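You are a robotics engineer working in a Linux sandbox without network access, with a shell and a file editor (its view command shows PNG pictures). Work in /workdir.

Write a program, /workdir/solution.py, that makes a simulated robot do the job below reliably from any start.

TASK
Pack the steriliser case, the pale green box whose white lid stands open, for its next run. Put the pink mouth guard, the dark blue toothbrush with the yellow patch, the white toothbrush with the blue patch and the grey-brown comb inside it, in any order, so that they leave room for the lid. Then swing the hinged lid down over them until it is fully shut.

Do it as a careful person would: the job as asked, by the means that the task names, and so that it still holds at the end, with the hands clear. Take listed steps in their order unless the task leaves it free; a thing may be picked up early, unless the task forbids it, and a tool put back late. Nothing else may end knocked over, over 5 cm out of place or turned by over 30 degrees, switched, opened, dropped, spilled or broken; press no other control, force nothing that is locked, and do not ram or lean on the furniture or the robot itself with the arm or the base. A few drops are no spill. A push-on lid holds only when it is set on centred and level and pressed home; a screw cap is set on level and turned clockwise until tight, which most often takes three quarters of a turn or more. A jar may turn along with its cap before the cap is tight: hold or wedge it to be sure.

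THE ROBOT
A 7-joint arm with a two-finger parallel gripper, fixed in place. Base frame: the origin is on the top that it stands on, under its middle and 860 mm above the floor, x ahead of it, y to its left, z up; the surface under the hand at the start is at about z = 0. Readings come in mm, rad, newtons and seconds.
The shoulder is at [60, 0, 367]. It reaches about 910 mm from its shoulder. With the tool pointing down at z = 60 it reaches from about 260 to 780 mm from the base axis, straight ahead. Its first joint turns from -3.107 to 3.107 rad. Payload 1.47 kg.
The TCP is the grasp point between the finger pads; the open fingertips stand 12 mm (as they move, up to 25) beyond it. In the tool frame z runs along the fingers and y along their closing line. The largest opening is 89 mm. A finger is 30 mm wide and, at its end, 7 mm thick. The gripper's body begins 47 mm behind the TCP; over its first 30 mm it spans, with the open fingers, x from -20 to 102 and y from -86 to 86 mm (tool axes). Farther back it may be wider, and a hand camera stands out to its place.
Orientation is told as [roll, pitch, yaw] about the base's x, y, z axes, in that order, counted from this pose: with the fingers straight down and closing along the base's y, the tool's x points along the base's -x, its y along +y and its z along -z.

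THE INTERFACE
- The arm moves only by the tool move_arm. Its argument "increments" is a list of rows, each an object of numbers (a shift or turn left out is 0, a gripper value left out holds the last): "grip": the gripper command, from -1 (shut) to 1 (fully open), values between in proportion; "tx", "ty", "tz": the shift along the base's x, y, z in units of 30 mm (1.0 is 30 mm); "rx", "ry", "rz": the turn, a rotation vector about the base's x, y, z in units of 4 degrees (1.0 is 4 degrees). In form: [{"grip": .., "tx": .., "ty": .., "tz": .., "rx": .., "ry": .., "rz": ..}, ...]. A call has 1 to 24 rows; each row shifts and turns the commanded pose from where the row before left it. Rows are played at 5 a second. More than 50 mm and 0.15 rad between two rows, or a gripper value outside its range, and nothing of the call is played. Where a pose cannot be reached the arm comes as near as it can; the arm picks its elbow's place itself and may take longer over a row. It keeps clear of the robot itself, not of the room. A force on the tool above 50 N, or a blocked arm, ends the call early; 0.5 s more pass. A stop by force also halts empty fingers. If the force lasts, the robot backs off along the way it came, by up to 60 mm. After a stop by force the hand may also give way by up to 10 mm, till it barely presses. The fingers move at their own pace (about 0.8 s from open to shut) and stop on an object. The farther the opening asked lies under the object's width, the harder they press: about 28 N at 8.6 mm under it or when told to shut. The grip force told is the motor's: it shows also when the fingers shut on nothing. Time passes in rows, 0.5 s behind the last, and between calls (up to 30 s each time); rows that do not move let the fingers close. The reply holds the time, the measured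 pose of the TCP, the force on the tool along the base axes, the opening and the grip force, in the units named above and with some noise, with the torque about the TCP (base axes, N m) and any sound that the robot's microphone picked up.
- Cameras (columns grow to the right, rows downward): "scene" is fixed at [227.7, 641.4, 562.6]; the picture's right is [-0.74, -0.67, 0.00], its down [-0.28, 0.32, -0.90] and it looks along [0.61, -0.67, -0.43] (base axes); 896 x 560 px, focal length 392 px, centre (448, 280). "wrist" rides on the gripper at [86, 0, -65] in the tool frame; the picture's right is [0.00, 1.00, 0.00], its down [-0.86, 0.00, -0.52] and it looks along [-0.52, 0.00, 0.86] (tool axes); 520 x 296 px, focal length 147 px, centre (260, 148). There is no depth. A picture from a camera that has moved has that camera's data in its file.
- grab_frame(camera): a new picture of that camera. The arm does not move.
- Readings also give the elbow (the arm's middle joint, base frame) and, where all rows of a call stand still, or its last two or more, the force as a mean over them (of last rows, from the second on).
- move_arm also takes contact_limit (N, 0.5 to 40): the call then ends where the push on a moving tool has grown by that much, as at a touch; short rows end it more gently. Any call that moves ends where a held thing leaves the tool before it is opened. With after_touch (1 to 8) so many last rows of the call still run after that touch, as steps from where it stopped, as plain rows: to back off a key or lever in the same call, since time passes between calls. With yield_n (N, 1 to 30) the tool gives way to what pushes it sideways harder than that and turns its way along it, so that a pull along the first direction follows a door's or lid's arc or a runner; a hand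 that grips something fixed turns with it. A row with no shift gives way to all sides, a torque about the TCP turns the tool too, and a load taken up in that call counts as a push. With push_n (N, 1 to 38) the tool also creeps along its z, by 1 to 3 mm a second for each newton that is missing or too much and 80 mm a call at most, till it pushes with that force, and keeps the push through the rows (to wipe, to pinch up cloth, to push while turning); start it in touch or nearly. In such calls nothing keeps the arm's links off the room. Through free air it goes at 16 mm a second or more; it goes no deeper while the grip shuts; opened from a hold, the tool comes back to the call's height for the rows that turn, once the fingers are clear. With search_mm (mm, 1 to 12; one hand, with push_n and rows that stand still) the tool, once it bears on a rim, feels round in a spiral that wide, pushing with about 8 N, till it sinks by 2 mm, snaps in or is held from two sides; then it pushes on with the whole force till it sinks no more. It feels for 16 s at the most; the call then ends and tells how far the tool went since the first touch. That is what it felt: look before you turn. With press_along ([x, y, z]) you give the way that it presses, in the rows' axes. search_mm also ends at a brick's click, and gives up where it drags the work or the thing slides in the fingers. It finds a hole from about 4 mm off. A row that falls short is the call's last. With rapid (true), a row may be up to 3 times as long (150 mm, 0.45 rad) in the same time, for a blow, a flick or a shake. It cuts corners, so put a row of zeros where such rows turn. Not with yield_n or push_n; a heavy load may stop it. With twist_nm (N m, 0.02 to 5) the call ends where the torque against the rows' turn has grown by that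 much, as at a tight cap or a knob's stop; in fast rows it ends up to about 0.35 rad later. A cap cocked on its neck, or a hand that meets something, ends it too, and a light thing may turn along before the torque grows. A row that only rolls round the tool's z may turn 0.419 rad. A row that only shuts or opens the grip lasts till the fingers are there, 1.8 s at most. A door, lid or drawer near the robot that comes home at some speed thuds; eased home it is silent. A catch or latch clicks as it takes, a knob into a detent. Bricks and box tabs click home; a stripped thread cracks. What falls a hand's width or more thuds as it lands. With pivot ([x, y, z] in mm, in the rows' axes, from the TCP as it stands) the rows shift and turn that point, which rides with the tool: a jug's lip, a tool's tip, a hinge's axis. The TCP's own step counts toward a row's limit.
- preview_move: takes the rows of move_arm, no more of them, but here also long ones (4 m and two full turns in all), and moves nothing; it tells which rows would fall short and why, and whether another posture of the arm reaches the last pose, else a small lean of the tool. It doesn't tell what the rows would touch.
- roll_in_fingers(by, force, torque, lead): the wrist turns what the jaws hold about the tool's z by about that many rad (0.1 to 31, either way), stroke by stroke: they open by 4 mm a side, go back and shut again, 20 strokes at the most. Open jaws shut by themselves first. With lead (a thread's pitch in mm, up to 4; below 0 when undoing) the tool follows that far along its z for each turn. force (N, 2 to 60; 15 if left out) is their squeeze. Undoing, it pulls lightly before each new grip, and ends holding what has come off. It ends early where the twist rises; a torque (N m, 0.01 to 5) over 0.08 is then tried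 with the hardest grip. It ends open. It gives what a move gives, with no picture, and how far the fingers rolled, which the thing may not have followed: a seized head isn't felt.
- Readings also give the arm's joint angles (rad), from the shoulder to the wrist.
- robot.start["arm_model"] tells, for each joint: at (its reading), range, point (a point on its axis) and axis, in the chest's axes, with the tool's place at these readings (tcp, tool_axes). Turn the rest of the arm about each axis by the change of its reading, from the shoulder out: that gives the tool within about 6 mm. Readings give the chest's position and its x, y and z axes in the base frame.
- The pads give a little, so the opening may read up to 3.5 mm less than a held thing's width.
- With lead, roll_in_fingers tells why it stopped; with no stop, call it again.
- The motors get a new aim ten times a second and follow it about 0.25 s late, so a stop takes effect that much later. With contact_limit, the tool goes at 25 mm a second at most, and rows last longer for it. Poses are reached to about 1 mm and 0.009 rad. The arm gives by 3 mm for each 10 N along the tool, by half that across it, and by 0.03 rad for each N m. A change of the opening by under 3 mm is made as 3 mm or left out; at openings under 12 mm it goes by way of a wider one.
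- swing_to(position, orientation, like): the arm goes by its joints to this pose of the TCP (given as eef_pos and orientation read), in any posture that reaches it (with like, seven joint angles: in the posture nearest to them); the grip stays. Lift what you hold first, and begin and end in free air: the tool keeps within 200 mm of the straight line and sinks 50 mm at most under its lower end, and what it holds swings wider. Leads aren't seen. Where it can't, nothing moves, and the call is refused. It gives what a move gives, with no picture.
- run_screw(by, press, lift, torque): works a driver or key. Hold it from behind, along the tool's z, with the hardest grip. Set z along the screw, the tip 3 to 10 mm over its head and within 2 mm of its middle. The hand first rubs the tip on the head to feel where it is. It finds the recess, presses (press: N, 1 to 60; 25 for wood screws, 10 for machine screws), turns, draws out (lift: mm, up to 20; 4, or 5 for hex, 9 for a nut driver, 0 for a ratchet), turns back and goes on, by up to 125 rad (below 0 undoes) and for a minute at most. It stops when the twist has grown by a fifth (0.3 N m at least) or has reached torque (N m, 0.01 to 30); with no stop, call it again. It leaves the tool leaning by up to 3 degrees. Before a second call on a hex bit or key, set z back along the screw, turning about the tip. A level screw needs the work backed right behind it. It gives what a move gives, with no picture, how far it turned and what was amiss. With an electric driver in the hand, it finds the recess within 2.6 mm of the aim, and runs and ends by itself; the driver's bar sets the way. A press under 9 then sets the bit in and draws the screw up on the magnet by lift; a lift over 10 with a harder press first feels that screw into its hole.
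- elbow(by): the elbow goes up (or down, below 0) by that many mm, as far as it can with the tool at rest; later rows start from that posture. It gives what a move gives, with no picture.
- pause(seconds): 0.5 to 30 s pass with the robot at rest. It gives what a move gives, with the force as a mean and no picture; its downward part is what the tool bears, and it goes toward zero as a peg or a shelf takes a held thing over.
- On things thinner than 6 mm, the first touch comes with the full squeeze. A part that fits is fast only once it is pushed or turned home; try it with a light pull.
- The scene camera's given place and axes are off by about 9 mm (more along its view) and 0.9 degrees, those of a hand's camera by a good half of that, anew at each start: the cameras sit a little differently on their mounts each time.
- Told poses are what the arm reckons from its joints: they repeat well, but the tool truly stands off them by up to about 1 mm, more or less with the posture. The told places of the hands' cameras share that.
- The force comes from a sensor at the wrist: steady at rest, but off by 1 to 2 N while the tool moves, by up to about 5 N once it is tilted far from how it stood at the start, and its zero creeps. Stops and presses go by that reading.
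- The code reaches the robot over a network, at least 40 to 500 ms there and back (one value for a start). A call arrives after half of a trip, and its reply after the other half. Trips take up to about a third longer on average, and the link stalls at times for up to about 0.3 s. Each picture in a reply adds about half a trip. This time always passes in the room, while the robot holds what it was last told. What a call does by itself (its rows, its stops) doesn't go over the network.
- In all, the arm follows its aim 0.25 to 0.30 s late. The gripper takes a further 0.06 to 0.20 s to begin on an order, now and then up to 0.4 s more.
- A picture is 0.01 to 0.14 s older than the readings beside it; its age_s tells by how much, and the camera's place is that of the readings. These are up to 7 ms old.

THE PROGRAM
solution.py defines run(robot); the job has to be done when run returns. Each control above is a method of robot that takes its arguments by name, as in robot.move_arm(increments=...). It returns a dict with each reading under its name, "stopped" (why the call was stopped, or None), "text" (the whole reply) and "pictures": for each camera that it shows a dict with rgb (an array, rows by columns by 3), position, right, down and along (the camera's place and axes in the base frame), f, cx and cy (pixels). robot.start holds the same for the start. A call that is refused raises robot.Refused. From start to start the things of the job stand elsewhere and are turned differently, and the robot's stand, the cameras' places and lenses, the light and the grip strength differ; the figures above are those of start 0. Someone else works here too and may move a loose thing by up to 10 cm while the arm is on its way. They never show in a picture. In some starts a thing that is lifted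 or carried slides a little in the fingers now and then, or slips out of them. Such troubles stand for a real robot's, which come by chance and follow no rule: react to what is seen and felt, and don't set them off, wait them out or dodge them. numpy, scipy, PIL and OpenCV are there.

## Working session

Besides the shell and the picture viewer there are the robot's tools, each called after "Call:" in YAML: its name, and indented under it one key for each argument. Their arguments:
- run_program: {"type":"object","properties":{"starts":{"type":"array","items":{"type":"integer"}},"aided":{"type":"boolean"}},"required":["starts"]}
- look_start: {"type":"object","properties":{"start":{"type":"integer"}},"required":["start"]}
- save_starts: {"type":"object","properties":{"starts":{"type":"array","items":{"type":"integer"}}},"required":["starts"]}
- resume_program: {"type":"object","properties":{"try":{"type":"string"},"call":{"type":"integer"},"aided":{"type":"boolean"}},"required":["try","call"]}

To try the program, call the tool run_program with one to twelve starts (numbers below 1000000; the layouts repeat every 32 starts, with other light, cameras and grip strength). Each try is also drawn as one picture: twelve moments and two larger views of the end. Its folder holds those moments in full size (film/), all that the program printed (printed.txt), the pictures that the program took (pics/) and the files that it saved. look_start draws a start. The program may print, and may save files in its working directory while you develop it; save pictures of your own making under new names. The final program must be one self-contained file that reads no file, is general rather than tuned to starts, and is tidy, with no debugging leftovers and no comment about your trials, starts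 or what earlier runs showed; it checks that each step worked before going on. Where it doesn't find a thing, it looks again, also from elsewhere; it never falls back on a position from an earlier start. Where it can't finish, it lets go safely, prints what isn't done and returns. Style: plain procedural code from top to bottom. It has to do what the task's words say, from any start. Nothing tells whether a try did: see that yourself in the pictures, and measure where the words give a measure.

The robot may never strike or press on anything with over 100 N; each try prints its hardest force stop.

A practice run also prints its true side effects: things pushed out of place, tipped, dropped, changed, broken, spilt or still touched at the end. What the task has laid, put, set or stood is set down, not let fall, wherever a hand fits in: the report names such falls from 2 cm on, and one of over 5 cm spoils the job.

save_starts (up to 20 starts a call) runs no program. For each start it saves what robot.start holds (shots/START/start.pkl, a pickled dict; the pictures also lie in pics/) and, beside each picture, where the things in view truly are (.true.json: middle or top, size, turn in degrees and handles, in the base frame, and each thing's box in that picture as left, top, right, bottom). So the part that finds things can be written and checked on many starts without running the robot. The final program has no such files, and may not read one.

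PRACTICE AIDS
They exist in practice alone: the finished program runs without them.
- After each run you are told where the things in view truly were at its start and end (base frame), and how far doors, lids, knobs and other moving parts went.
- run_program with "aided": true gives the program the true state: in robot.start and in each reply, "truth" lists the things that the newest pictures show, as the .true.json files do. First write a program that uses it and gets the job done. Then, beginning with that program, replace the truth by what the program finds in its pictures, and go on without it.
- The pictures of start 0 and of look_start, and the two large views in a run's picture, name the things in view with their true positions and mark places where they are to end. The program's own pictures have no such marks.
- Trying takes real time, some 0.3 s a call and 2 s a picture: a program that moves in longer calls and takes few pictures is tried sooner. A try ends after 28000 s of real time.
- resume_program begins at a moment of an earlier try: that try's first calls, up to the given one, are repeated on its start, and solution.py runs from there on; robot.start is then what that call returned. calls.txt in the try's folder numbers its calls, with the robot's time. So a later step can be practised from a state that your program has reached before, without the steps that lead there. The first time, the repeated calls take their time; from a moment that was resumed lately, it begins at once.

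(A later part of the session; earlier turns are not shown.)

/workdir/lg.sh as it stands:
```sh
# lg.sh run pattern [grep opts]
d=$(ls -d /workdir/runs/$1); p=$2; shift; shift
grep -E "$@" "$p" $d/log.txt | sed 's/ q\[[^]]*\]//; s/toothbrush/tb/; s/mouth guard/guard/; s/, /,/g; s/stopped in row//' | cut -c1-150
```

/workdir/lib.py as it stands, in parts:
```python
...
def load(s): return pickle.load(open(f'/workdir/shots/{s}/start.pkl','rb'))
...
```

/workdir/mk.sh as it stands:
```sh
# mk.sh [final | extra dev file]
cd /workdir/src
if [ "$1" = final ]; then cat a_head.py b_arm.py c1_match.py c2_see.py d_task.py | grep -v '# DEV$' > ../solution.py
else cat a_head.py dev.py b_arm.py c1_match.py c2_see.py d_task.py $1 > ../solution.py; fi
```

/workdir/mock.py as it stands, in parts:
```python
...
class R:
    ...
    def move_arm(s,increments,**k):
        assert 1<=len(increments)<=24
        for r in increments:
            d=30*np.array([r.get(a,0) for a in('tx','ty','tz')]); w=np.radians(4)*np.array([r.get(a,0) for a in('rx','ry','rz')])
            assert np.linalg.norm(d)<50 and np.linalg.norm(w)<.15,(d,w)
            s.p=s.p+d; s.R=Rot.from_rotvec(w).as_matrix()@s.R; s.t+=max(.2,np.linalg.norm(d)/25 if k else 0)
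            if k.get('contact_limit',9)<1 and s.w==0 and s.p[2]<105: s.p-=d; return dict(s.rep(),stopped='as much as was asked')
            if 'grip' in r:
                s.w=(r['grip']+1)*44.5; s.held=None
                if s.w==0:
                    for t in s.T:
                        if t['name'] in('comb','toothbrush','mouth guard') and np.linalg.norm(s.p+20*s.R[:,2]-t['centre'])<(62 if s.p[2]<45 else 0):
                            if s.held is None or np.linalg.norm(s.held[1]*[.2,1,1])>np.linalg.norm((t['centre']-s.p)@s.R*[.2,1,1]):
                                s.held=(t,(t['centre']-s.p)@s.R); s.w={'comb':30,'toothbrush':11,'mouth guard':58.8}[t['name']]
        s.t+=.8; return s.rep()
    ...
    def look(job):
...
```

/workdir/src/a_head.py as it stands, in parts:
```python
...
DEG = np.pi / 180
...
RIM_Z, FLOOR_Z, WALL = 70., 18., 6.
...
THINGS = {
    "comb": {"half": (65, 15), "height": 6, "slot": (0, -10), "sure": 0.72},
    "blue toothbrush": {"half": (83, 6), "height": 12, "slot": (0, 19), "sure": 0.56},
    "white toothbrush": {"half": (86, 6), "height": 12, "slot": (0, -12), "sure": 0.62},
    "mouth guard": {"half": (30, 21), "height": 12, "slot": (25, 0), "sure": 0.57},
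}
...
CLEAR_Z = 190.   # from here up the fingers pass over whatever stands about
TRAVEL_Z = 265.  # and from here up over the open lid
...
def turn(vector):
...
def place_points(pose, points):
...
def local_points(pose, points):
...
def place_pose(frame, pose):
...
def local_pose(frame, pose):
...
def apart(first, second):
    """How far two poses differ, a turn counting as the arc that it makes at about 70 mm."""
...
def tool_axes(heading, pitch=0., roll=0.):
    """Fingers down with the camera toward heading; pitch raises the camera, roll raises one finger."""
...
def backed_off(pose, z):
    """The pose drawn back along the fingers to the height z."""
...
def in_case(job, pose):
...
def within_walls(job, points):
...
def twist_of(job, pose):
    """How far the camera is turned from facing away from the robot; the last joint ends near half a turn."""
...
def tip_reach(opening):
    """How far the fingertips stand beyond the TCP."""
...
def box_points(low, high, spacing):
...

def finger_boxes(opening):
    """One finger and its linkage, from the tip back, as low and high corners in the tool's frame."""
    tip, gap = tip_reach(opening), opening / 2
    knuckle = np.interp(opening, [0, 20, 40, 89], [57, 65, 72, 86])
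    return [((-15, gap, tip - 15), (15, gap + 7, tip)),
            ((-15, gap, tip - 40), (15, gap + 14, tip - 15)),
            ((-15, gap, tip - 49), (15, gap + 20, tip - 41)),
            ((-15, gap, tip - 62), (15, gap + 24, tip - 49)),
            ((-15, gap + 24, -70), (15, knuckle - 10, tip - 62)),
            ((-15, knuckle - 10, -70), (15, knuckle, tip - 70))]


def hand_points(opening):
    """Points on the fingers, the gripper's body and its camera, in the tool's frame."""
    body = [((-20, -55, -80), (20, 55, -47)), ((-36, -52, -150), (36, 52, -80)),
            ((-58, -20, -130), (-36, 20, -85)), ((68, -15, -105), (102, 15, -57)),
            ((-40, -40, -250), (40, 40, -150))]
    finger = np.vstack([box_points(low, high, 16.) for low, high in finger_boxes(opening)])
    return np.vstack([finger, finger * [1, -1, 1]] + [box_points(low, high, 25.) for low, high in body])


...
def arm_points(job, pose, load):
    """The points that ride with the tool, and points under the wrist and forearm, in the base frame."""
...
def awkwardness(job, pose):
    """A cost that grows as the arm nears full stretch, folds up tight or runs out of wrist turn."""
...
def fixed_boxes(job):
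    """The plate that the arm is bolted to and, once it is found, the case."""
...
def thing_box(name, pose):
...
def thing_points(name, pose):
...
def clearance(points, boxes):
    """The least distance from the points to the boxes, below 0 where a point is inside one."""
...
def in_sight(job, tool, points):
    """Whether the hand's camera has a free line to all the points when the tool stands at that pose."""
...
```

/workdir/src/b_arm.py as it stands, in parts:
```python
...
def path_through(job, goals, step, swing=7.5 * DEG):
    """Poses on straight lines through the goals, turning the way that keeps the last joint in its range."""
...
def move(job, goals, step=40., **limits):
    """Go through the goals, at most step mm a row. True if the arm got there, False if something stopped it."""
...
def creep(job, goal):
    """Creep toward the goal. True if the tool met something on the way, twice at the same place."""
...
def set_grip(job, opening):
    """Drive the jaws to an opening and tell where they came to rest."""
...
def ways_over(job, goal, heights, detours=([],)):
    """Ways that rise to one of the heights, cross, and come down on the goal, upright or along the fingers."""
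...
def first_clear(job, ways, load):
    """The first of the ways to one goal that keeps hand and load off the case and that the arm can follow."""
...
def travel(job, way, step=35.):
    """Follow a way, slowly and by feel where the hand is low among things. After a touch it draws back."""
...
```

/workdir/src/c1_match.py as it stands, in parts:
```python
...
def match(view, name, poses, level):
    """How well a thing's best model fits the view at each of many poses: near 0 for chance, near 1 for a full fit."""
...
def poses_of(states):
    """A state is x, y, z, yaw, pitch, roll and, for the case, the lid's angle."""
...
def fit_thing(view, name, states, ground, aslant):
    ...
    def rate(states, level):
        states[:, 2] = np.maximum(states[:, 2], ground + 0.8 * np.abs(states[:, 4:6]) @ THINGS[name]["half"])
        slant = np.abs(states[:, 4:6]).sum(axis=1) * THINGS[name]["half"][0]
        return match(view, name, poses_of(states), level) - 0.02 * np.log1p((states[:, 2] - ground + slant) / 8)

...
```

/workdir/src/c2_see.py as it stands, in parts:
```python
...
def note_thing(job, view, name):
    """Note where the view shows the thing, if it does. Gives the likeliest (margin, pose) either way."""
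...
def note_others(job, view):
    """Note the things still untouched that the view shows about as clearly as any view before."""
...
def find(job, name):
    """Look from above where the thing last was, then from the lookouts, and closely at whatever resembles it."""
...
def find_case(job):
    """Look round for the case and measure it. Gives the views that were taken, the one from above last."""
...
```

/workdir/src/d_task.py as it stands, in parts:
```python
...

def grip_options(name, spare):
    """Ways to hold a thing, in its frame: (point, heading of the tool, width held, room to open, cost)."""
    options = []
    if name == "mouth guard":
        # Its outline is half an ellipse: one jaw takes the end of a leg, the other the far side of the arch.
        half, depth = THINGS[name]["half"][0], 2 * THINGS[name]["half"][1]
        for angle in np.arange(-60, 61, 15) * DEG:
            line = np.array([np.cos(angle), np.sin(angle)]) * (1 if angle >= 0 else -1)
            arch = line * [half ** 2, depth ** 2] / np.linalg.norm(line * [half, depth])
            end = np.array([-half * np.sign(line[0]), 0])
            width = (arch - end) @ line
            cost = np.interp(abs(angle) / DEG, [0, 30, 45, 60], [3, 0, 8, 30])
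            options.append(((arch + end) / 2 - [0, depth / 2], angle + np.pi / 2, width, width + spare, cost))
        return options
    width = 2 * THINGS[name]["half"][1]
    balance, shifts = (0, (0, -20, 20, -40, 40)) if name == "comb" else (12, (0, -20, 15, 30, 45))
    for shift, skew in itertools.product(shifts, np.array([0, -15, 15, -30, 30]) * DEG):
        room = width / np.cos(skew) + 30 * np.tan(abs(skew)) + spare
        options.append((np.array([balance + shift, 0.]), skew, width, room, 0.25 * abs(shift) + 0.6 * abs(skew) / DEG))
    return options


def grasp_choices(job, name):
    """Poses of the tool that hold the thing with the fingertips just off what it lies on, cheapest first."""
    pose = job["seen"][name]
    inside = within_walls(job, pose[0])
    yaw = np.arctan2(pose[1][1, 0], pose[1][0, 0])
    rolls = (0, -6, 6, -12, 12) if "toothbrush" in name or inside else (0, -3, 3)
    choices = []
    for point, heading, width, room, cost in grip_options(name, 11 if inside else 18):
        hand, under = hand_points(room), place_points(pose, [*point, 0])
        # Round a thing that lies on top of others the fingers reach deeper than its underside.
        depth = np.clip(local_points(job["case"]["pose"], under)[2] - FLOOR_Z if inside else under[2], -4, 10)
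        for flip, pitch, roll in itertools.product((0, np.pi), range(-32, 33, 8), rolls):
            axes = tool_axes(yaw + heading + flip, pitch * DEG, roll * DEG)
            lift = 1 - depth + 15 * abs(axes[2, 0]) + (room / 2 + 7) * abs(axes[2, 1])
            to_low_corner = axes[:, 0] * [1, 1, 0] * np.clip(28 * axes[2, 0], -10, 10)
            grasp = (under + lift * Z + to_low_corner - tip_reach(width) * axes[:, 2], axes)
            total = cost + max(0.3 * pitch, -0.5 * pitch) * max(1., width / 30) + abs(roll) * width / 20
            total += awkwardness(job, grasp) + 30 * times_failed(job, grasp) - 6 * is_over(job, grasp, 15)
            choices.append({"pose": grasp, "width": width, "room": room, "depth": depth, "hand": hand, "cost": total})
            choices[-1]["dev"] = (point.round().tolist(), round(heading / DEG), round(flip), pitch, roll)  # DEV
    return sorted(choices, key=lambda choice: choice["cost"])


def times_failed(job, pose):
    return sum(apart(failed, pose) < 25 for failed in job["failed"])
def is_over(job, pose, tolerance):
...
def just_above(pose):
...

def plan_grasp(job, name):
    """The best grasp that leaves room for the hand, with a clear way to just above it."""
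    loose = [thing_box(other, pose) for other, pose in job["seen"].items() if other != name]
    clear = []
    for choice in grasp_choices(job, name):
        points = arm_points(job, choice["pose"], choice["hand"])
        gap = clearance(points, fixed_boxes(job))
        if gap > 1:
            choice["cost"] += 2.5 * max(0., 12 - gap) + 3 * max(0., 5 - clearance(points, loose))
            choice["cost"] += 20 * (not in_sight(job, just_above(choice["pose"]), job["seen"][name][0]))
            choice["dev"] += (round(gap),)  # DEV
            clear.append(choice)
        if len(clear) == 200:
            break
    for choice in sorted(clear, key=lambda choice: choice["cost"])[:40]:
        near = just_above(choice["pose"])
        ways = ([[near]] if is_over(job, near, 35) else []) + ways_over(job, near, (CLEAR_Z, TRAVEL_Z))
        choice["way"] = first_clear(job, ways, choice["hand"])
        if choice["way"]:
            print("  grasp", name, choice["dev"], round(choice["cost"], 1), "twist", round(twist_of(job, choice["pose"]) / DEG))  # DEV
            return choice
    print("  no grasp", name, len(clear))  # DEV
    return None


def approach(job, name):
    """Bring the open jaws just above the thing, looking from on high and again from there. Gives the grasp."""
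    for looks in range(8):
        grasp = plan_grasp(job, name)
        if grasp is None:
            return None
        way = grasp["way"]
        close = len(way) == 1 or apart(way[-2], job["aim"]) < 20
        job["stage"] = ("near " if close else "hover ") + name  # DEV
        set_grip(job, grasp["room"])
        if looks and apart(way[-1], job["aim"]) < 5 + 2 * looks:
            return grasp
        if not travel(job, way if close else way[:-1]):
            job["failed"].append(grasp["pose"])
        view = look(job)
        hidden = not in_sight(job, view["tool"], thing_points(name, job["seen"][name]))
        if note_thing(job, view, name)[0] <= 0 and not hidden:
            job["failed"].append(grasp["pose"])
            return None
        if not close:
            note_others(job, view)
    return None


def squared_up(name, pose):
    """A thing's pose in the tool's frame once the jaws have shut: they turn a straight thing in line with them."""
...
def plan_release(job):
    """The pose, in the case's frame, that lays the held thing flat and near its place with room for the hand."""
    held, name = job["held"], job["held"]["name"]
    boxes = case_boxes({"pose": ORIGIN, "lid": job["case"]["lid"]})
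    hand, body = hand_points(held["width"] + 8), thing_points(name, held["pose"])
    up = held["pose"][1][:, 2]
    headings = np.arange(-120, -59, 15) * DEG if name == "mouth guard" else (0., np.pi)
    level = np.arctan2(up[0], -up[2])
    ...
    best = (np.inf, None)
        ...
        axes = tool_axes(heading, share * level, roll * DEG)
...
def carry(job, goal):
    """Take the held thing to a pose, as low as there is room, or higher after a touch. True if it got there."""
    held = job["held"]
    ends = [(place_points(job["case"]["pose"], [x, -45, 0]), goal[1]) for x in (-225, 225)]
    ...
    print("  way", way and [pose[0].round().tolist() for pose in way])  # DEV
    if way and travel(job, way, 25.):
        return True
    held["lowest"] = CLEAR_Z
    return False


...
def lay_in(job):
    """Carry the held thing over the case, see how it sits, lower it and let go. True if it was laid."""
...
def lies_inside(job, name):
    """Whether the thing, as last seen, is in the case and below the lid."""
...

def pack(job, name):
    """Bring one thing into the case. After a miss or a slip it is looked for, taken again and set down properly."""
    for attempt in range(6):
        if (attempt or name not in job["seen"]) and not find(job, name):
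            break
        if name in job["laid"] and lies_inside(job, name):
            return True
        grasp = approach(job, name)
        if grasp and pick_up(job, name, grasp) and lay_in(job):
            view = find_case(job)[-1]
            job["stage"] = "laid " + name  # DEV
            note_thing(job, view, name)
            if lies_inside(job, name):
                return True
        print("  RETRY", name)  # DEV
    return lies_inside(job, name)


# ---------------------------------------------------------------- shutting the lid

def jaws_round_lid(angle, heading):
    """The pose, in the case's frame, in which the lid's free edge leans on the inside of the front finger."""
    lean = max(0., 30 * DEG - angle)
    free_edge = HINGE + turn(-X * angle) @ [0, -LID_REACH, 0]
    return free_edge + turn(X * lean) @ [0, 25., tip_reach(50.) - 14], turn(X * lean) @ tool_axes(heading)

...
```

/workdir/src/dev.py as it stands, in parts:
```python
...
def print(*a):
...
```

View /workdir/v/m.jpg

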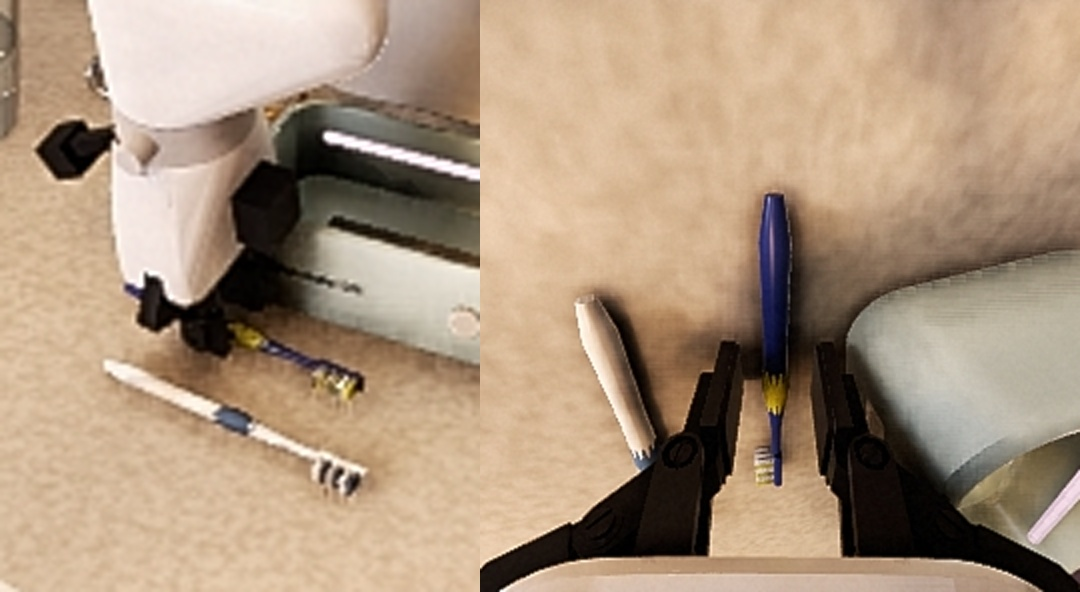

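```bash
cd /workdir; sh lg.sh 014_start90 "see#|grasp|release|height|RETRY|slipped|lid top" | sed -n 12,90p
```

```text
  see#4 lost: comb 0.08 [393,98,3] [-40,0,0] err [0,-2,0] t0
  see#4 lost: comb 0.08 [393,98,3] [-40,0,0] err [0,-2,0] t0
  grasp comb ([0.0,0.0],0,0,0,0,94) 1.0 twist -56
  see#5 hover: comb 0.13 [394,99,3] [-41,0,0] err [0,-2,0] t0
  grasp comb ([0.0,0.0],0,0,0,0,93) -5.0 twist -58
  see#6 near: comb 0.16 [394,99,3] [-41,0,0] err [0,-1,0] t0
  grasp comb ([0.0,0.0],0,0,0,0,93) -5.0 twist -58
   t52 grasp comb p[394,100,26] e0.4 w48.4 F[0.0,-0.3,-0.1]  
   t53 grasp comb p[394,100,26] e0.3 w30.0 F[0.1,-0.4,0.2]  
   t56 grasp comb p[393,99,65] e1.2 w30.0 F[-0.1,0.1,-0.5]  
  release comb (0,0,0,[-0.0,-7.0,44.0],5,25,3)
  see#7 carry: comb 0.00 [493,-189,106] [-98,0,0] err [-1,0,0] t0
  release comb (0,0,0,[1.0,-7.0,44.0],6,25,3)
  height -0.5
  see#8 case: case 0.66 [521,-193,1] [263.7,0.1,0.6,99.2] err [0,1,1] -0.9
  see#8 laid: comb 0.26 [511,-193,22] [-98,0,0] err [-1,-1,1] t0
  grasp blue tb ([57.0,0.0],0,0,-16,-6,20) 22.9 twist 5
  see#9 hover: blue tb 0.33 [590,-52,6] [0,0,0] err [-2,-3,0] t90
  grasp blue tb ([57.0,0.0],0,0,-16,0,15) 13.3 twist 5
  see#10 near: blue tb 0.24 [588,-54,6] [-1,0,0] err [-4,-5,0] t90
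  grasp blue tb ([57.0,0.0],0,0,-16,0,13) 13.3 twist 5
   t113 grasp blue tb p[644,-54,29] e0.7 w30.4 F[0.6,0.0,0.2]  
   t114 grasp blue tb p[644,-54,29] e0.4 w10.8 F[0.6,0.1,0.1]  
   t116 grasp blue tb p[656,-56,69] e0.9 w0.0 F[0.3,0.0,0.2]  STOP  6: the held thing left the tool; the commanded pose is now the measured one
The blue tb slipped out of the fingers.
   t118 grasp blue tb p[656,-56,69] e0.1 w30.0 F[0.4,0.2,0.3]  
   t118 grasp blue tb p[656,-56,69] e0.2 w30.0 F[0.5,0.2,0.2]  
  RETRY blue tb
  see#11 lost: blue tb 0.34 [606,-55,6] [1,0,0] err [-1,-3,0] t90
  grasp blue tb ([57.0,0.0],0,0,-8,0,13) 15.4 twist 6
  see#12 hover: blue tb 0.44 [606,-55,6] [0,0,0] err [-2,-3,0] t90
  grasp blue tb ([57.0,0.0],0,0,-8,0,13) 9.3 twist 6
  see#13 near: blue tb 0.38 [615,-57,14] [-1,-2,0] err [8,-5,8] t90
  grasp blue tb ([57.0,0.0],0,0,-8,0,16) 9.3 twist 5
  see#14 near: blue tb 0.39 [622,-58,17] [0,-2,0] err [15,-6,11] t90
  grasp blue tb ([57.0,0.0],0,0,0,0,11) 8.9 twist 5
  see#15 near: blue tb 0.39 [614,-57,14] [-1,-2,0] err [7,-5,8] t90
  grasp blue tb ([57.0,0.0],0,0,-8,0,15) 9.3 twist 5
  see#16 near: blue tb 0.39 [611,-58,12] [-1,-2,0] err [4,-6,6] t90
  grasp blue tb ([57.0,0.0],0,0,-8,0,13) 9.3 twist 5
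   t154 grasp blue tb p[671,-59,52] e0.3 w30.4 F[0.2,0.2,-0.1]  
   t159 grasp blue tb p[668,-58,35] e0.5 w30.4 F[0.4,-0.1,0.0]  
   t162 grasp blue tb p[667,-58,27] e0.5 w30.4 F[0.4,0.3,-0.3]  
   t163 grasp blue tb p[667,-58,27] e0.4 w10.8 F[0.2,0.2,0.0]  
   t166 grasp blue tb p[673,-58,68] e0.7 w10.8 F[0.0,0.2,-0.3]  
  release blue tb (0,-3,15,[55.0,13.0,55.0],10,17,17)
  see#17 carry: blue tb 0.00 [499,-191,119] [-99,-7,16] err [4,-7,6] t95
  release blue tb (0,-3,15,[55.0,16.0,56.0],7,17,17)
  height -0.5
  see#18 case: case 0.64 [521,-192,1] [263.8,0.2,0.2,99.1] err [-1,0,1] -1.1
  see#18 laid: blue tb 0.50 [545,-194,25] [-98,0,0] err [0,-4,1] t90
  grasp white tb ([12.0,0.0],0,0,0,0,23) 0.0 twist -1
  see#19 hover: white tb 0.22 [556,11,6] [0,0,0] err [-3,-2,0] t90
  grasp white tb ([12.0,0.0],0,0,0,0,23) -6.0 twist -1
  see#20 near: white tb 0.21 [556,11,6] [0,0,0] err [-3,-2,0] t90
  grasp white tb ([12.0,0.0],0,0,0,0,22) -6.0 twist -1
   t216 grasp white tb p[568,10,25] e1.0 w30.0 F[-0.3,0.1,-0.2]  
   t218 grasp white tb p[568,10,25] e0.5 w11.2 F[-0.3,0.1,0.0]  
   t220 grasp white tb p[567,10,65] e0.7 w11.2 F[-0.2,0.2,-0.3]  
  release white tb (0,0,0,[12.0,-12.0,43.0],8,19,6)
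The white tb slipped out of the fingers.
  RETRY white tb
  see#21 lost: white tb 0.34 [529,-38,6] [5,0,0] err [-3,4,0] t90
  grasp white tb ([12.0,0.0],0,0,0,-12,8) 18.4 twist 9
  see#22 near: white tb 0.37 [529,-39,6] [5,0,0] err [-4,3,0] t90
  grasp white tb ([12.0,0.0],0,0,0,-12,7) 14.0 twist 9
   t242 grasp white tb p[540,-28,54] e0.5 w30.4 F[0.1,0.1,-0.1]  
   t248 grasp white tb p[540,-29,38] e2.1 w30.4 F[0.4,-0.2,-0.3]  TOUCH
   t251 grasp white tb p[540,-34,31] e1.5 w30.4 F[0.1,0.2,-0.5]  
   t252 grasp white tb p[541,-33,34] e4.0 w0.0 F[-0.2,0.4,5.6]  
   t254 grasp white tb p[541,-33,35] e4.3 w30.0 F[0.3,0.1,-0.5]  
   t256 grasp white tb p[539,-25,70] e0.7 w30.0 F[0.3,0.0,-0.3]  
  RETRY white tb
  see#23 lost: white tb 0.36 [532,-40,6] [6,0,0] err [-2,4,0] t90
  grasp white tb ([27.0,0.0],0,0,-8,-12,8) 24.7 twist 10
  see#24 hover: white tb 0.34 [530,-41,6] [6,0,0] err [-3,4,0] t90
  grasp white tb ([27.0,0.0],0,0,-8,-12,8) 19.7 twist 10
  see#25 near: white tb 0.36 [527,-42,6] [6,0,0] err [-6,3,0] t90
  grasp white tb ([42.0,0.0],0,0,0,-12,8) 25.8 twist 9
```

```bash
cd /workdir && for d in runs/014_* ; do grep -B1 -A8 "slipped" $d/log.txt | grep -E "left the tool|lost: " | sed 's/ q\[[^]]*\]//; s/toothbrush/tb/; s/mouth guard/guard/; s/, /,/g; s/F\[.*//' | sed "s|^|${d##*start} |" | cut -c1-110; done; grep -h "left the tool" runs/00[689]_*/log.txt | sed 's/ e[0-9].*//' | tr -s ' ' | tr '\n' ';'; cat mock.py
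```

```text
85    t72 carry comb p[394,183,136] e31.2 w0.0 
85   see#7 lost: comb 0.25 [379,172,3] [74,0,0] err [-1,-2,0] t0
90    t116 grasp blue tb p[656,-56,69] e0.9 w0.0 
90   see#11 lost: blue tb 0.34 [606,-55,6] [1,0,0] err [-1,-3,0] t90
90    t223 carry white tb p[567,10,129] e126.2 w0.0 
90   see#21 lost: white tb 0.34 [529,-38,6] [5,0,0] err [-3,4,0] t90
90    t295 grasp white tb p[570,-26,51] e18.9 w0.0 
90   see#27 lost: white tb 0.33 [529,-39,6] [5,0,0] err [-3,4,0] t90
90    t383 carry white tb p[500,33,136] e126.6 w0.0 
90   see#34 lost: white tb 0.31 [595,62,6] [-112,0,0] err [2,-5,0] t90
91    t48 carry comb p[460,278,140] e1.1 w0.0 
91   see#4 lost: comb 0.21 [425,279,3] [-117,0,0] err [0,1,0] t180
 t35 carry comb p[401, 244, 185]; t123 carry mouth guard p[211, 200, 182]; t38 carry comb p[146, -503, 150]; t135 grasp mouth guard p[104, -207, 64]; t93 carry blue toothbrush p[373, 340, 136]; t162 grasp white toothbrush p[325, 341, 65]; t50 carry comb p[442, 342, 132]; t66 lower comb p[400, -290, 78]; t50 carry comb p[522, -49, 133]; t229 grasp mouth guard p[233, -49, 46];import sys,os,runpy,time,numpy as np,copy
from lib import *
from base import tool,DOWN
from scipy.spatial.transform import Rotation as Rot
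class R:
    class Refused(Exception): pass
    def __init__(s,k):
        s.start=load(k); s.T=list(truth(k).values()); s.start['truth']=s.T; s.p=np.array(s.start['eef_pos']); s.R=tool(s.start); s.w=88.8; s.t=0; s.held=None; s.n=0
    def rep(s):
        s.n+=1
        if s.held: s.held[0]['centre']=list(s.p+s.R@s.held[1])
        return {'eef_pos':list(s.p),'orientation':list(Rot.from_matrix(s.R@DOWN).as_euler('xyz')),'width':s.w,'stopped':None,'text':'','clock':s.t,'contact_force':0,'torque':0,'joint angles':[0],'truth':copy.deepcopy(s.T)}
    def move_arm(s,increments,**k):
        assert 1<=len(increments)<=24
        for r in increments:
            d=30*np.array([r.get(a,0) for a in('tx','ty','tz')]); w=np.radians(4)*np.array([r.get(a,0) for a in('rx','ry','rz')])
            assert np.linalg.norm(d)<50 and np.linalg.norm(w)<.15,(d,w)
            s.p=s.p+d; s.R=Rot.from_rotvec(w).as_matrix()@s.R; s.t+=max(.2,np.linalg.norm(d)/25 if k else 0)
            if k.get('contact_limit',9)<1 and s.w==0 and s.p[2]<105: s.p-=d; return dict(s.rep(),stopped='as much as was asked')
            if 'grip' in r:
                s.w=(r['grip']+1)*44.5; s.held=None
                if s.w==0:
                    for t in s.T:
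                        if t['name'] in('comb','toothbrush','mouth guard') and np.linalg.norm(s.p+20*s.R[:,2]-t['centre'])<(62 if s.p[2]<45 else 0):
                            if s.held is None or np.linalg.norm(s.held[1]*[.2,1,1])>np.linalg.norm((t['centre']-s.p)@s.R*[.2,1,1]):
                                s.held=(t,(t['centre']-s.p)@s.R); s.w={'comb':30,'toothbrush':11,'mouth guard':58.8}[t['name']]
        s.t+=.8; return s.rep()
    def swing_to(s,position,orientation,like): s.p=np.array(position); s.R=tool({'orientation':orientation}); return s.rep()
    def preview_move(s,increments):
        if len(increments)>24: raise s.Refused('long')
        return {}
    def grab_frame(s,camera): s.t+=1; return s.rep()
os.makedirs('/tmp/mock',exist_ok=True)
import vz
vz.loadsrc()
os.chdir('/tmp/mock')
for k in map(int,sys.argv[1:]):
    open('log.txt','w').close(); r=R(k); t=time.time(); G={}
    exec(compile(open('/workdir/solution.py').read(),'/workdir/solution.py','exec'),G)
    TT=lambda:{vz.tname(t):t for t in r.T}
    def look(job):
        G['JOB']=job; job['robot'].grab_frame(camera='wrist'); return {'tool':job['aim'],'pose':G['place_pose'](job['aim'],job['mount'])}
    def inview(v,P):
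        c=G['local_points'](v['pose'],P); return bool((abs(c[:,:2])<c[:,2:]*[1.7,.9]).all() and np.linalg.norm(c,axis=1).max()<580)
    def sight(job,v,n):
        p=vz.tpose(TT()[n]); P=G['thing_points'](n,p)
        return (.2 if inview(v,P) and (G['in_sight'](job,v['tool'],P) or G['in_sight'](job,v['tool'],p[0]+5*G['Z']) and n in job['seen']) else -.3),p
    def search_case(v,known):
        c=vz.tcase(TT()); c['state']=np.r_[G['state_of'](c['pose']),c['lid']]
        return (.6 if inview(v,c['pose'][0][None]) else .3),c
    G.update(look=look,sight=sight,search_case=search_case,case_has_moved=lambda *a:False,fit_held=lambda v,n,p:p)
    G['run'](r)
    print(k,'sim',round(r.t),'cpu',round(time.time()-t),'calls',r.n,'looks',len(G['_LOG']),flush=True); os.system(f'cp log.txt log{k}.txt; grep -E "RETRY|refused|no grasp" log.txt; grep "grasp mouth guard (" log.txt | tail -1')
```

```bash
cd /workdir && cp -r src old/src3 && cat > ed1.py <<'E'
import re
def sub(f, a, b):
    s = open('src/' + f).read(); assert s.count(a) == 1, (f, a, s.count(a)); open('src/' + f, 'w').write(s.replace(a, b))
def func(f, name, new):
    s = open('src/' + f).read()
    m = re.search(r'^def %s\(.*?(?=^\S|\Z)' % name, s, re.S | re.M) if 0 else re.search(r'^def %s\(.*?\n(?=\n\n\S|\n*\Z)' % name, s, re.S | re.M)
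    open('src/' + f, 'w').write(s[:m.start()] + new.strip('\n') + '\n' + s[m.end():])
E
cat > e.py <<'E'
from ed1 import *
func('a_head.py', 'finger_boxes', '''
def finger_points(opening):
    """Points along the outline of one finger and its linkage, in the tool's frame."""
    tip, gap = tip_reach(opening), opening / 2
    knuckle = np.interp(opening, [0, 20, 40, 89], [57, 65, 72, 86])
    finger = np.array([(0, -12), (0, 0), (7, 0), (7, -15), (14, -15), (14, -38), (18, -41)]) + (gap, tip)
    corners = np.vstack([finger, [(knuckle - 5, -46), (knuckle, -50), (knuckle, -66)]])
    outline = np.vstack([np.linspace(a, b, int(np.linalg.norm(b - a) / 4) + 2)[1:] for a, b in zip(corners, corners[1:])])
    return np.vstack([np.insert(outline, 0, x, axis=1) for x in (-15, 0, 15)])
''')
sub('a_head.py', 'finger = np.vstack([box_points(low, high, 16.) for low, high in finger_boxes(opening)])', 'finger = finger_points(opening)')
sub('c1_match.py', '''        slant = np.abs(states[:, 4:6]).sum(axis=1) * THINGS[name]["half"][0]
        return match(view, name, poses_of(states), level) - 0.02 * np.log1p((states[:, 2] - ground + slant) / 8)''',
'''        raised = states[:, 2] - ground + np.abs(states[:, 4:6]).sum(axis=1) * THINGS[name]["half"][0]
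        return match(view, name, poses_of(states), level) - 0.02 * np.log1p(raised)''')
func('d_task.py', 'grip_options', '''
def grip_options(name, spare):
    """Ways to hold a thing, in its frame: (point, heading of the tool, width held, room to open, cost)."""
    options = []
    if name == "mouth guard":
        # Its outline is half an ellipse. The jaws take the end of a leg and the far side of the arch, or one leg alone.
        half, depth = THINGS[name]["half"][0], 2 * THINGS[name]["half"][1]
        for angle in np.arange(-45, 46, 15) * DEG:
            line = np.array([np.cos(angle), np.sin(angle)]) * (1 if angle >= 0 else -1)
            arch = line * [half ** 2, depth ** 2] / np.linalg.norm(line * [half, depth])
            end = np.array([-half * np.sign(line[0]), 0])
            width = (arch - end) @ line
            cost = np.interp(abs(angle) / DEG, [0, 30, 45], [3, 0, 14])
            options.append(((arch + end) / 2 - [0, depth / 2], angle + np.pi / 2, width, width + spare, cost))
        for side, skew in itertools.product((-1, 1), (-20, 0, 20)):
            heading = (90 + side * (15 + skew)) * DEG
            options.append((np.array([21. * side, -12.]), heading, 15., 15 + spare + abs(skew) / 4, 8 + abs(skew) / 3))
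        return options
    width = 2 * THINGS[name]["half"][1]
    balance, shifts = (0, (0, -20, 20, -40, 40)) if name == "comb" else (12, (0, -20, 15, 30, 45))
    for shift, skew in itertools.product(shifts, np.array([0, -15, 15, -30, 30]) * DEG):
        room = width / np.cos(skew) + 30 * np.tan(abs(skew)) + spare
        options.append((np.array([balance + shift, 0.]), skew, width, room, (shift / 11) ** 2 + 0.6 * abs(skew) / DEG))
    return options
''')
func('d_task.py', 'grasp_choices', '''
def grasp_choices(job, name):
    """Poses of the tool that hold the thing with both fingertips below its middle, cheapest first."""
    pose = job["seen"][name]
    inside = within_walls(job, pose[0])
    yaw = np.arctan2(pose[1][1, 0], pose[1][0, 0])
    choices = []
    for point, heading, width, room, cost in grip_options(name, 11 if inside else 16):
        hand, under = hand_points(room), place_points(pose, [*point, 0])
        # Round a thing that lies on top of others the fingers reach deeper than its underside.
        depth = np.clip(local_points(job["case"]["pose"], under)[2] - FLOOR_Z if inside else under[2], -4, 10)
        for flip, pitch, roll in itertools.product((0, np.pi), range(-32, 33, 8), (0, -3, 3, -7, 7, -12, 12)):
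            axes = tool_axes(yaw + heading + flip, pitch * DEG, roll * DEG)
            if (width + 10) * abs(axes[2, 1]) - max(depth, 0) > 0.46 * THINGS[name]["height"]:
                continue
            lift = 15 * abs(axes[2, 0]) + (width / 2 + 10) * abs(axes[2, 1]) - depth
            to_low_corner = axes[:, 0] * [1, 1, 0] * np.clip(28 * axes[2, 0], -10, 10)
            grasp = (under + lift * Z + to_low_corner - tip_reach(width) * axes[:, 2], axes)
            total = cost + max(0.3 * pitch, -0.5 * pitch) * max(1., width / 30) + abs(roll) * (width + 10) / 25
            total += awkwardness(job, grasp) + 12 * times_failed(job, grasp) ** 2 - 6 * is_over(job, grasp, 15)
            choices.append({"pose": grasp, "width": width, "room": room, "depth": depth, "hand": hand, "cost": total})
            choices[-1]["dev"] = (point.round().tolist(), round(heading / DEG), round(flip), pitch, roll)  # DEV
    return sorted(choices, key=lambda choice: choice["cost"])
''')
func('d_task.py', 'plan_grasp', '''
def best_choice(job, name, choices):
    """The best of the poses at a thing that leaves room for the hand, with a clear way to just above it."""
    loose = [thing_box(other, pose) for other, pose in job["seen"].items() if other != name]
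    clear = []
    for choice in choices:
        points = arm_points(job, choice["pose"], choice["hand"])
        gap = clearance(points, fixed_boxes(job))
        if gap > 1.5:
            choice["cost"] += 0.3 * max(0., 12 - gap) ** 2 + 3 * max(0., 5 - clearance(points, loose))
            choice["cost"] += 20 * (not in_sight(job, just_above(choice["pose"]), job["seen"][name][0]))
            choice["dev"] += (round(gap),)  # DEV
            clear.append(choice)
        if len(clear) == 200:
            break
    for choice in sorted(clear, key=lambda choice: choice["cost"])[:40]:
        near = just_above(choice["pose"])
        ways = ([[near]] if is_over(job, near, 35) else []) + ways_over(job, near, (CLEAR_Z, TRAVEL_Z))
        choice["way"] = first_clear(job, ways, choice["hand"])
        if choice["way"]:
            print("  grasp", name, choice["dev"], round(choice["cost"], 1), "twist", round(twist_of(job, choice["pose"]) / DEG))  # DEV
            return choice
    print("  no grasp", name, len(clear))  # DEV
    return None
''')
func('d_task.py', 'approach', '''
def approach(job, name, choices_for):
    """Bring the fingers just above the thing, looking from on high and again from there. Gives the pose chosen."""
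    for looks in range(8):
        choice = best_choice(job, name, choices_for(job, name))
        if choice is None:
            return None
        way = choice["way"]
        close = len(way) == 1 or apart(way[-2], job["aim"]) < 20
        job["stage"] = ("near " if close else "hover ") + name  # DEV
        set_grip(job, choice["room"])
        if looks and apart(way[-1], job["aim"]) < 5 + 2 * looks:
            return choice
        if not travel(job, way if close else way[:-1]):
            job["failed"].append(choice["pose"])
        view = look(job)
        hidden = not choice["room"] or not in_sight(job, view["tool"], thing_points(name, job["seen"][name]))
        if note_thing(job, view, name)[0] <= 0 and not hidden:
            job["failed"].append(choice["pose"])
            return None
        if not close:
            note_others(job, view)
    return None
''')
func('d_task.py', 'pick_up', '''
def reach_down(job, name, pose):
    """Go down to the pose, or till the fingers touch. Gives by how much they stayed above it."""
    z = pose[0][2]
    if name not in job["handled"]:
        move(job, [backed_off(pose, z + 20), backed_off(pose, z + 1)], 3., contact_limit=4.5)
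    elif move(job, [backed_off(pose, z + 24)], 3., contact_limit=3.5):
        creep(job, backed_off(pose, z + 1))
    return job["aim"][0][2] - z


def pick_up(job, name, grasp):
    """Go down round the thing, grip it and lift it a little. True if it is then in the hand."""
    job["stage"] = "grasp " + name  # DEV
    pose, z = grasp["pose"], grasp["pose"][0][2]
    if reach_down(job, name, pose) < (grasp["depth"] + 11 if name in job["handled"] else 7):
        job["handled"].add(name)
        job["laid"].discard(name)
        # With the jaws nearly shut, the fingertips go on down to what the thing lies on.
        set_grip(job, grasp["width"] + 6)
        creep(job, backed_off(pose, z - 1.5))
        if abs(set_grip(job, 0.) - grasp["width"]) < 8:
            in_hand = squared_up(name, local_pose(job["aim"], job["seen"][name]))
            job["held"] = {"name": name, "pose": in_hand, "width": job["reply"]["width"], "from": job["aim"],
                           "lowest": 125., "blocked": []}
            move(job, [backed_off(pose, z + 40)], 8., contact_limit=10)
            if job["held"]:
                return True
    job["failed"].append(pose)
    set_grip(job, grasp["room"])
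    move(job, [backed_off(job["aim"], z + 40)], 15.)
    return False


def way_out(job, name):
    """The level shift that gives the hand most room above the thing; zero if it has room enough."""
    column = job["seen"][name][0] + np.arange(0, 101, 10)[:, None] * Z
    shifts = [length * turn(Z * angle * DEG)[:, 0] for length in (0, 20, 30, 45) for angle in range(0, 360, 10)]
    return max(shifts, key=lambda shift: min(70, clearance(column + shift, fixed_boxes(job))) - 0.6 * np.linalg.norm(shift))


def drag_choices(job, name):
    """Poses that set the shut fingertips on top of the thing, ready to drag it clear, cheapest first."""
    shift, hand = way_out(job, name), hand_points(0.)
    spots = {tuple(point) for point, _, width, _, _ in grip_options(name, 0) if width < 40} if shift.any() else []
    choices = []
    for spot, heading, pitch, ahead in itertools.product(spots, (-20, 0, 20, 160, 180, 200), range(-18, 19, 6), (0, 5, 10)):
        axes = tool_axes(np.arctan2(shift[1], shift[0]) + heading * DEG, pitch * DEG)
        top = place_points(job["seen"][name], [*spot, THINGS[name]["height"]])
        pose = top + axes @ [ahead * np.sign(axes[:, 0] @ shift), 0, -tip_reach(0.)], axes
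        cost = 0.3 * abs(spot[0]) + 0.6 * abs(pitch) + 0.6 * ahead + 15 * abs(np.sin(heading * DEG))
        cost += awkwardness(job, pose) + 12 * times_failed(job, pose) ** 2 - 6 * is_over(job, pose, 15)
        choices.append({"pose": pose, "shift": shift, "room": 0., "hand": hand, "cost": cost})
        choices[-1]["dev"] = ("drag", shift.round().tolist(), np.round(spot).tolist(), heading, pitch, ahead)  # DEV
    return sorted(choices, key=lambda choice: choice["cost"])


def drag(job, name, choice):
    """Press lightly on the thing and slide it to where the jaws fit round it."""
    job["stage"] = "drag " + name  # DEV
    pose = choice["pose"]
    job["handled"].add(name)
    if 2 < reach_down(job, name, backed_off(pose, pose[0][2] - 8)) < 22:
        move(job, [(job["aim"][0] + choice["shift"], job["aim"][1])], 2.5, push_n=3)
    job["failed"].append(pose)
    move(job, [just_above(job["aim"])], 15.)
''')
func('d_task.py', 'pack', '''
def pack(job, name):
    """Bring one thing into the case. After a miss or a slip it is looked for, taken again and set down properly."""
    drags = 0
    for attempt in range(8):
        if (attempt or name not in job["seen"]) and not find(job, name):
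            break
        if name in job["laid"] and lies_inside(job, name):
            return True
        if attempt > 2 * drags and hemmed_in(job, name):
            drags += 1
            choice = approach(job, name, drag_choices)
            if choice:
                drag(job, name, choice)
                continue
        grasp = approach(job, name, grasp_choices)
        if grasp and pick_up(job, name, grasp) and lay_in(job):
            view = find_case(job)[-1]
            job["stage"] = "laid " + name  # DEV
            note_thing(job, view, name)
            if lies_inside(job, name):
                return True
        print("  RETRY", name)  # DEV
    return lies_inside(job, name)
''')
sub('d_task.py', 'def way_out(job, name):', '''def hemmed_in(job, name):
    """Whether no grasp of the thing is left but a very tight one."""
    grasp = best_choice(job, name, grasp_choices(job, name))
    return grasp is None or grasp["cost"] > 38


def way_out(job, name):''')
sub('d_task.py', 'np.arange(-120, -59, 15) * DEG', 'np.arange(-180, 1, 15) * DEG')
E
./py e.py && sh mk.sh
sed -i "s/'mouth guard':58.8}/'mouth guard':58.8 if s.pw>40 else 15}/; s/s.w=(r\['grip'\]+1)\*44.5; s.held=None/s.pw=s.w; s.w=(r['grip']+1)*44.5; s.held=None/" mock.py; nproc; (for k in "0 1 2 3 4 5 6 7" "8 9 10 11 12 13 14 15" "16 17 18 19 20 21 22 23" "24 25 26 27 28 29 30 31"; do :; done); ./py mock.py 6 7 25 30 1 26 31
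```

```text
2
The case is packed and its lid is shut.
6 sim 295 cpu 17 calls 111 looks 20
  grasp mouth guard ([-21.0, -12.0], 75, 0, 0, -12, 21) 24.3 twist -87
The case is packed and its lid is shut.
7 sim 283 cpu 16 calls 106 looks 19
  grasp mouth guard ([0.0, -21.0], 90, 3, -8, 0, 22) 5.1 twist 8
The case is packed and its lid is shut.
25 sim 319 cpu 16 calls 113 looks 20
  grasp mouth guard ([21.0, -12.0], 105, 0, 32, 0, 24) 13.7 twist 122
The case is packed and its lid is shut.
30 sim 306 cpu 52 calls 122 looks 21
  RETRY mouth guard
  grasp mouth guard ([3.0, -8.0], 60, 3, -16, 0, 22) 9.9 twist -3
The case is packed and its lid is shut.
1 sim 292 cpu 17 calls 110 looks 19
  grasp mouth guard ([3.0, -8.0], 60, 3, 24, 0, 15) 11.2 twist 121
The case is packed and its lid is shut.
26 sim 306 cpu 19 calls 116 looks 22
  grasp mouth guard ([-3.0, -8.0], 120, 0, 8, 0, 68) 1.1 twist 134
The case is packed and its lid is shut.
31 sim 273 cpu 20 calls 106 looks 19
  grasp mouth guard ([-3.0, -8.0], 120, 0, 16, 0, 17) 5.9 twist 135
```

```bash
cd /workdir && grep -E "guard" /tmp/mock/log30.txt | cut -c1-130 | head -24; cat > src/x_drop.py <<'E'


_lower, _dropped = lower, set()
def lower(job, release):
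    name = job["held"]["name"]
    if name in _dropped: return _lower(job, release)
    _dropped.add(name)
    rng = np.random.default_rng(int(job["reply"]["clock"] * 10))
    here = local_pose(job["case"]["pose"], job["aim"])
    centre = local_points(job["case"]["pose"], place_pose(job["aim"], job["held"]["pose"])[0])
    goal = np.array([rng.uniform(-25, 25), rng.choice([rng.uniform(-42, -12), rng.uniform(-95, -72)]), centre[2]])
    move(job, [in_case(job, (here[0] + goal - centre, turn(Z * rng.normal() * 0.12) @ here[1]))], 15.)
    if job["held"]:
        print("  DROP", name, goal.round()); job["held"] = None
        set_grip(job, job["reply"]["width"] + 14); set_grip(job, 0.)
    return False
E
sh mk.sh x_drop.py
```

```text
  see#1 case: mouth guard 0.20 [128, -168, 6] [51, 0, 0] err [0, 0, 0] t0
  grasp mouth guard ([-21.0, -12.0], 75, 3, -8, 0, 17) 15.7 twist 18
   t169 hover mouth guard p[186, -434, 265] e0.0 w31.0 F0 q[0]  
   t172 hover mouth guard p[137, -210, 190] e0.0 w31.0 F0 q[0]  
  see#14 hover: mouth guard 0.20 [128, -168, 6] [51, 0, 0] err [0, 0, 0] t0
  grasp mouth guard ([-21.0, -12.0], 75, 3, -8, 0, 17) 9.7 twist 18
   t179 near mouth guard p[126, -195, 57] e0.0 w31.0 F0 q[0]  
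  see#15 near: mouth guard 0.20 [128, -168, 6] [51, 0, 0] err [0, 0, 0] t0
  grasp mouth guard ([-21.0, -12.0], 75, 3, -8, 0, 17) 9.7 twist 18
   t183 grasp mouth guard p[124, -192, 28] e0.0 w31.0 F0 q[0]  
   t184 grasp mouth guard p[124, -192, 28] e0.0 w21.0 F0 q[0]  
   t185 grasp mouth guard p[124, -191, 25] e0.0 w21.0 F0 q[0]  
   t187 grasp mouth guard p[124, -191, 25] e0.0 w15.0 F0 q[0]  
   t189 grasp mouth guard p[127, -196, 67] e0.0 w15.0 F0 q[0]  
  release mouth guard (-135, -8, 0, [1.0, 1.0, 45.0], 13, 14, 8)
  release mouth guard (-135, -8, 0, [1.0, 1.0, 45.0], 13, 14, 8)
  release mouth guard (-135, -8, 0, [1.0, 1.0, 45.0], 13, 14, 8)
  release mouth guard (-135, -8, 0, [1.0, 1.0, 45.0], 13, 14, 8)
  release mouth guard (-135, -8, 0, [1.0, 1.0, 45.0], 13, 14, 8)
  release mouth guard (-135, -8, 0, [1.0, 1.0, 45.0], 13, 14, 8)
  release mouth guard (-135, -8, 0, [1.0, 1.0, 45.0], 13, 14, 8)
  release mouth guard (-135, -8, 0, [1.0, 1.0, 45.0], 13, 14, 8)
  RETRY mouth guard
   t199 lost mouth guard p[149, -215, 190] e0.0 w24.0 F0 q[0]  
```

```bash
cd /workdir && grep -A14 "t189 grasp" /tmp/mock/log30.txt | cut -c1-130; grep -m1 "case: case" /tmp/mock/log30.txt; cat > t1.py <<'E'
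import pickle, numpy as np
G={}; exec(open('solution.py').read(),G); globals().update({k:v for k,v in G.items() if k!='print'})
L=pickle.load(open('/tmp/mock/looks.pkl','rb'))
E
```

```text
   t189 grasp mouth guard p[127, -196, 67] e0.0 w15.0 F0 q[0]  
  release mouth guard (-135, -8, 0, [1.0, 1.0, 45.0], 13, 14, 8)
  way None
  release mouth guard (-135, -8, 0, [1.0, 1.0, 45.0], 13, 14, 8)
  way None
  release mouth guard (-135, -8, 0, [1.0, 1.0, 45.0], 13, 14, 8)
  way None
  release mouth guard (-135, -8, 0, [1.0, 1.0, 45.0], 13, 14, 8)
  way None
  release mouth guard (-135, -8, 0, [1.0, 1.0, 45.0], 13, 14, 8)
  way None
  release mouth guard (-135, -8, 0, [1.0, 1.0, 45.0], 13, 14, 8)
  way None
  release mouth guard (-135, -8, 0, [1.0, 1.0, 45.0], 13, 14, 8)
  way None
  see#1 case: case 0.60 [177, -438, 0] [113.0, 0.0, 0.0, 100.1] err [0, 0, 0] 0.0
```

```bash
cd /workdir && cat > src/x_dbg.py <<'E'


_fc = first_clear
def first_clear(job, ways, load):
    way = _fc(job, ways, load)
    if way is None and job["held"]:
        for w in ways[:40:5]:
            P = path_through(job, w, 18.)
            g = [[round(float(clearance(arm_points(job, p, load), [b]))) for b in fixed_boxes(job)] for p in P]
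            i = int(np.argmin(np.min(g, axis=1))); pts = arm_points(job, P[i], load); b = fixed_boxes(job)[int(np.argmin(g[i]))]
            j = int(np.argmin(clearance(pts[:, None], [b])))
            _b.print(len(P), i, P[i][0].round(), g[i], min(g[0]), min(g[-1]), local_points(P[i], pts[j]).round(), len(path_through(job, w, 130., 30 * DEG)))
        raise SystemExit
    return way
E
sh mk.sh x_dbg.py; ./py mock.py 30
```

```text
18 2 [ 130. -200.   98.] [0, 72, 127, 248, 72, 93, 143, 119, 113] 24 35 [-42. -41.  19.] 4
23 2 [ 130. -200.   98.] [0, 72, 127, 248, 72, 93, 143, 119, 113] 24 35 [-42. -41.  19.] 6
26 2 [ 127. -196.  102.] [-4, 76, 131, 253, 76, 98, 146, 124, 116] 24 35 [-42. -41.  19.] 5
30 2 [ 127. -196.  102.] [-4, 76, 131, 253, 76, 98, 146, 124, 116] 24 35 [-42. -41.  19.] 7
41 2 [ 130. -200.  102.] [0, 75, 128, 248, 75, 96, 145, 121, 113] 24 35 [-42. -41.  19.] 9
38 2 [ 130. -200.  100.] [0, 74, 128, 248, 74, 94, 144, 120, 113] 24 35 [-42. -41.  19.] 7
44 2 [ 127. -196.  103.] [-4, 77, 132, 253, 77, 99, 146, 125, 116] 24 35 [-42. -41.  19.] 9
```

```bash
cd /workdir && cat > e.py <<'E'
from ed1 import *
sub('d_task.py', '''    if way and travel(job, way, 25.):
        return True
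    held["lowest"] = CLEAR_Z
    return False
''', '''    if way is None:
        move(job, [(job["aim"][0] + way_out(job, held["name"]), job["aim"][1])], 5., contact_limit=2)
    elif travel(job, way, 25.):
        return True
    else:
        held["lowest"] = CLEAR_Z
    return False
''')
sub('d_task.py', '''    """Take the held thing to a pose, as low as there is room, or higher after a touch. True if it got there."""
''', '''    """Take the held thing to a pose, as low as there is room. True if it got there.

    For the next go it steps out from under an overhang if there is no way, and picks a higher way after a touch.
    """
''')
E
./py e.py; sh mk.sh; ./py mock.py 30; sh mk.sh x_drop.py
```

```text
The case is packed and its lid is shut.
30 sim 270 cpu 25 calls 107 looks 19
  grasp mouth guard ([-21.0, -12.0], 75, 3, -8, 0, 17) 9.7 twist 18
```

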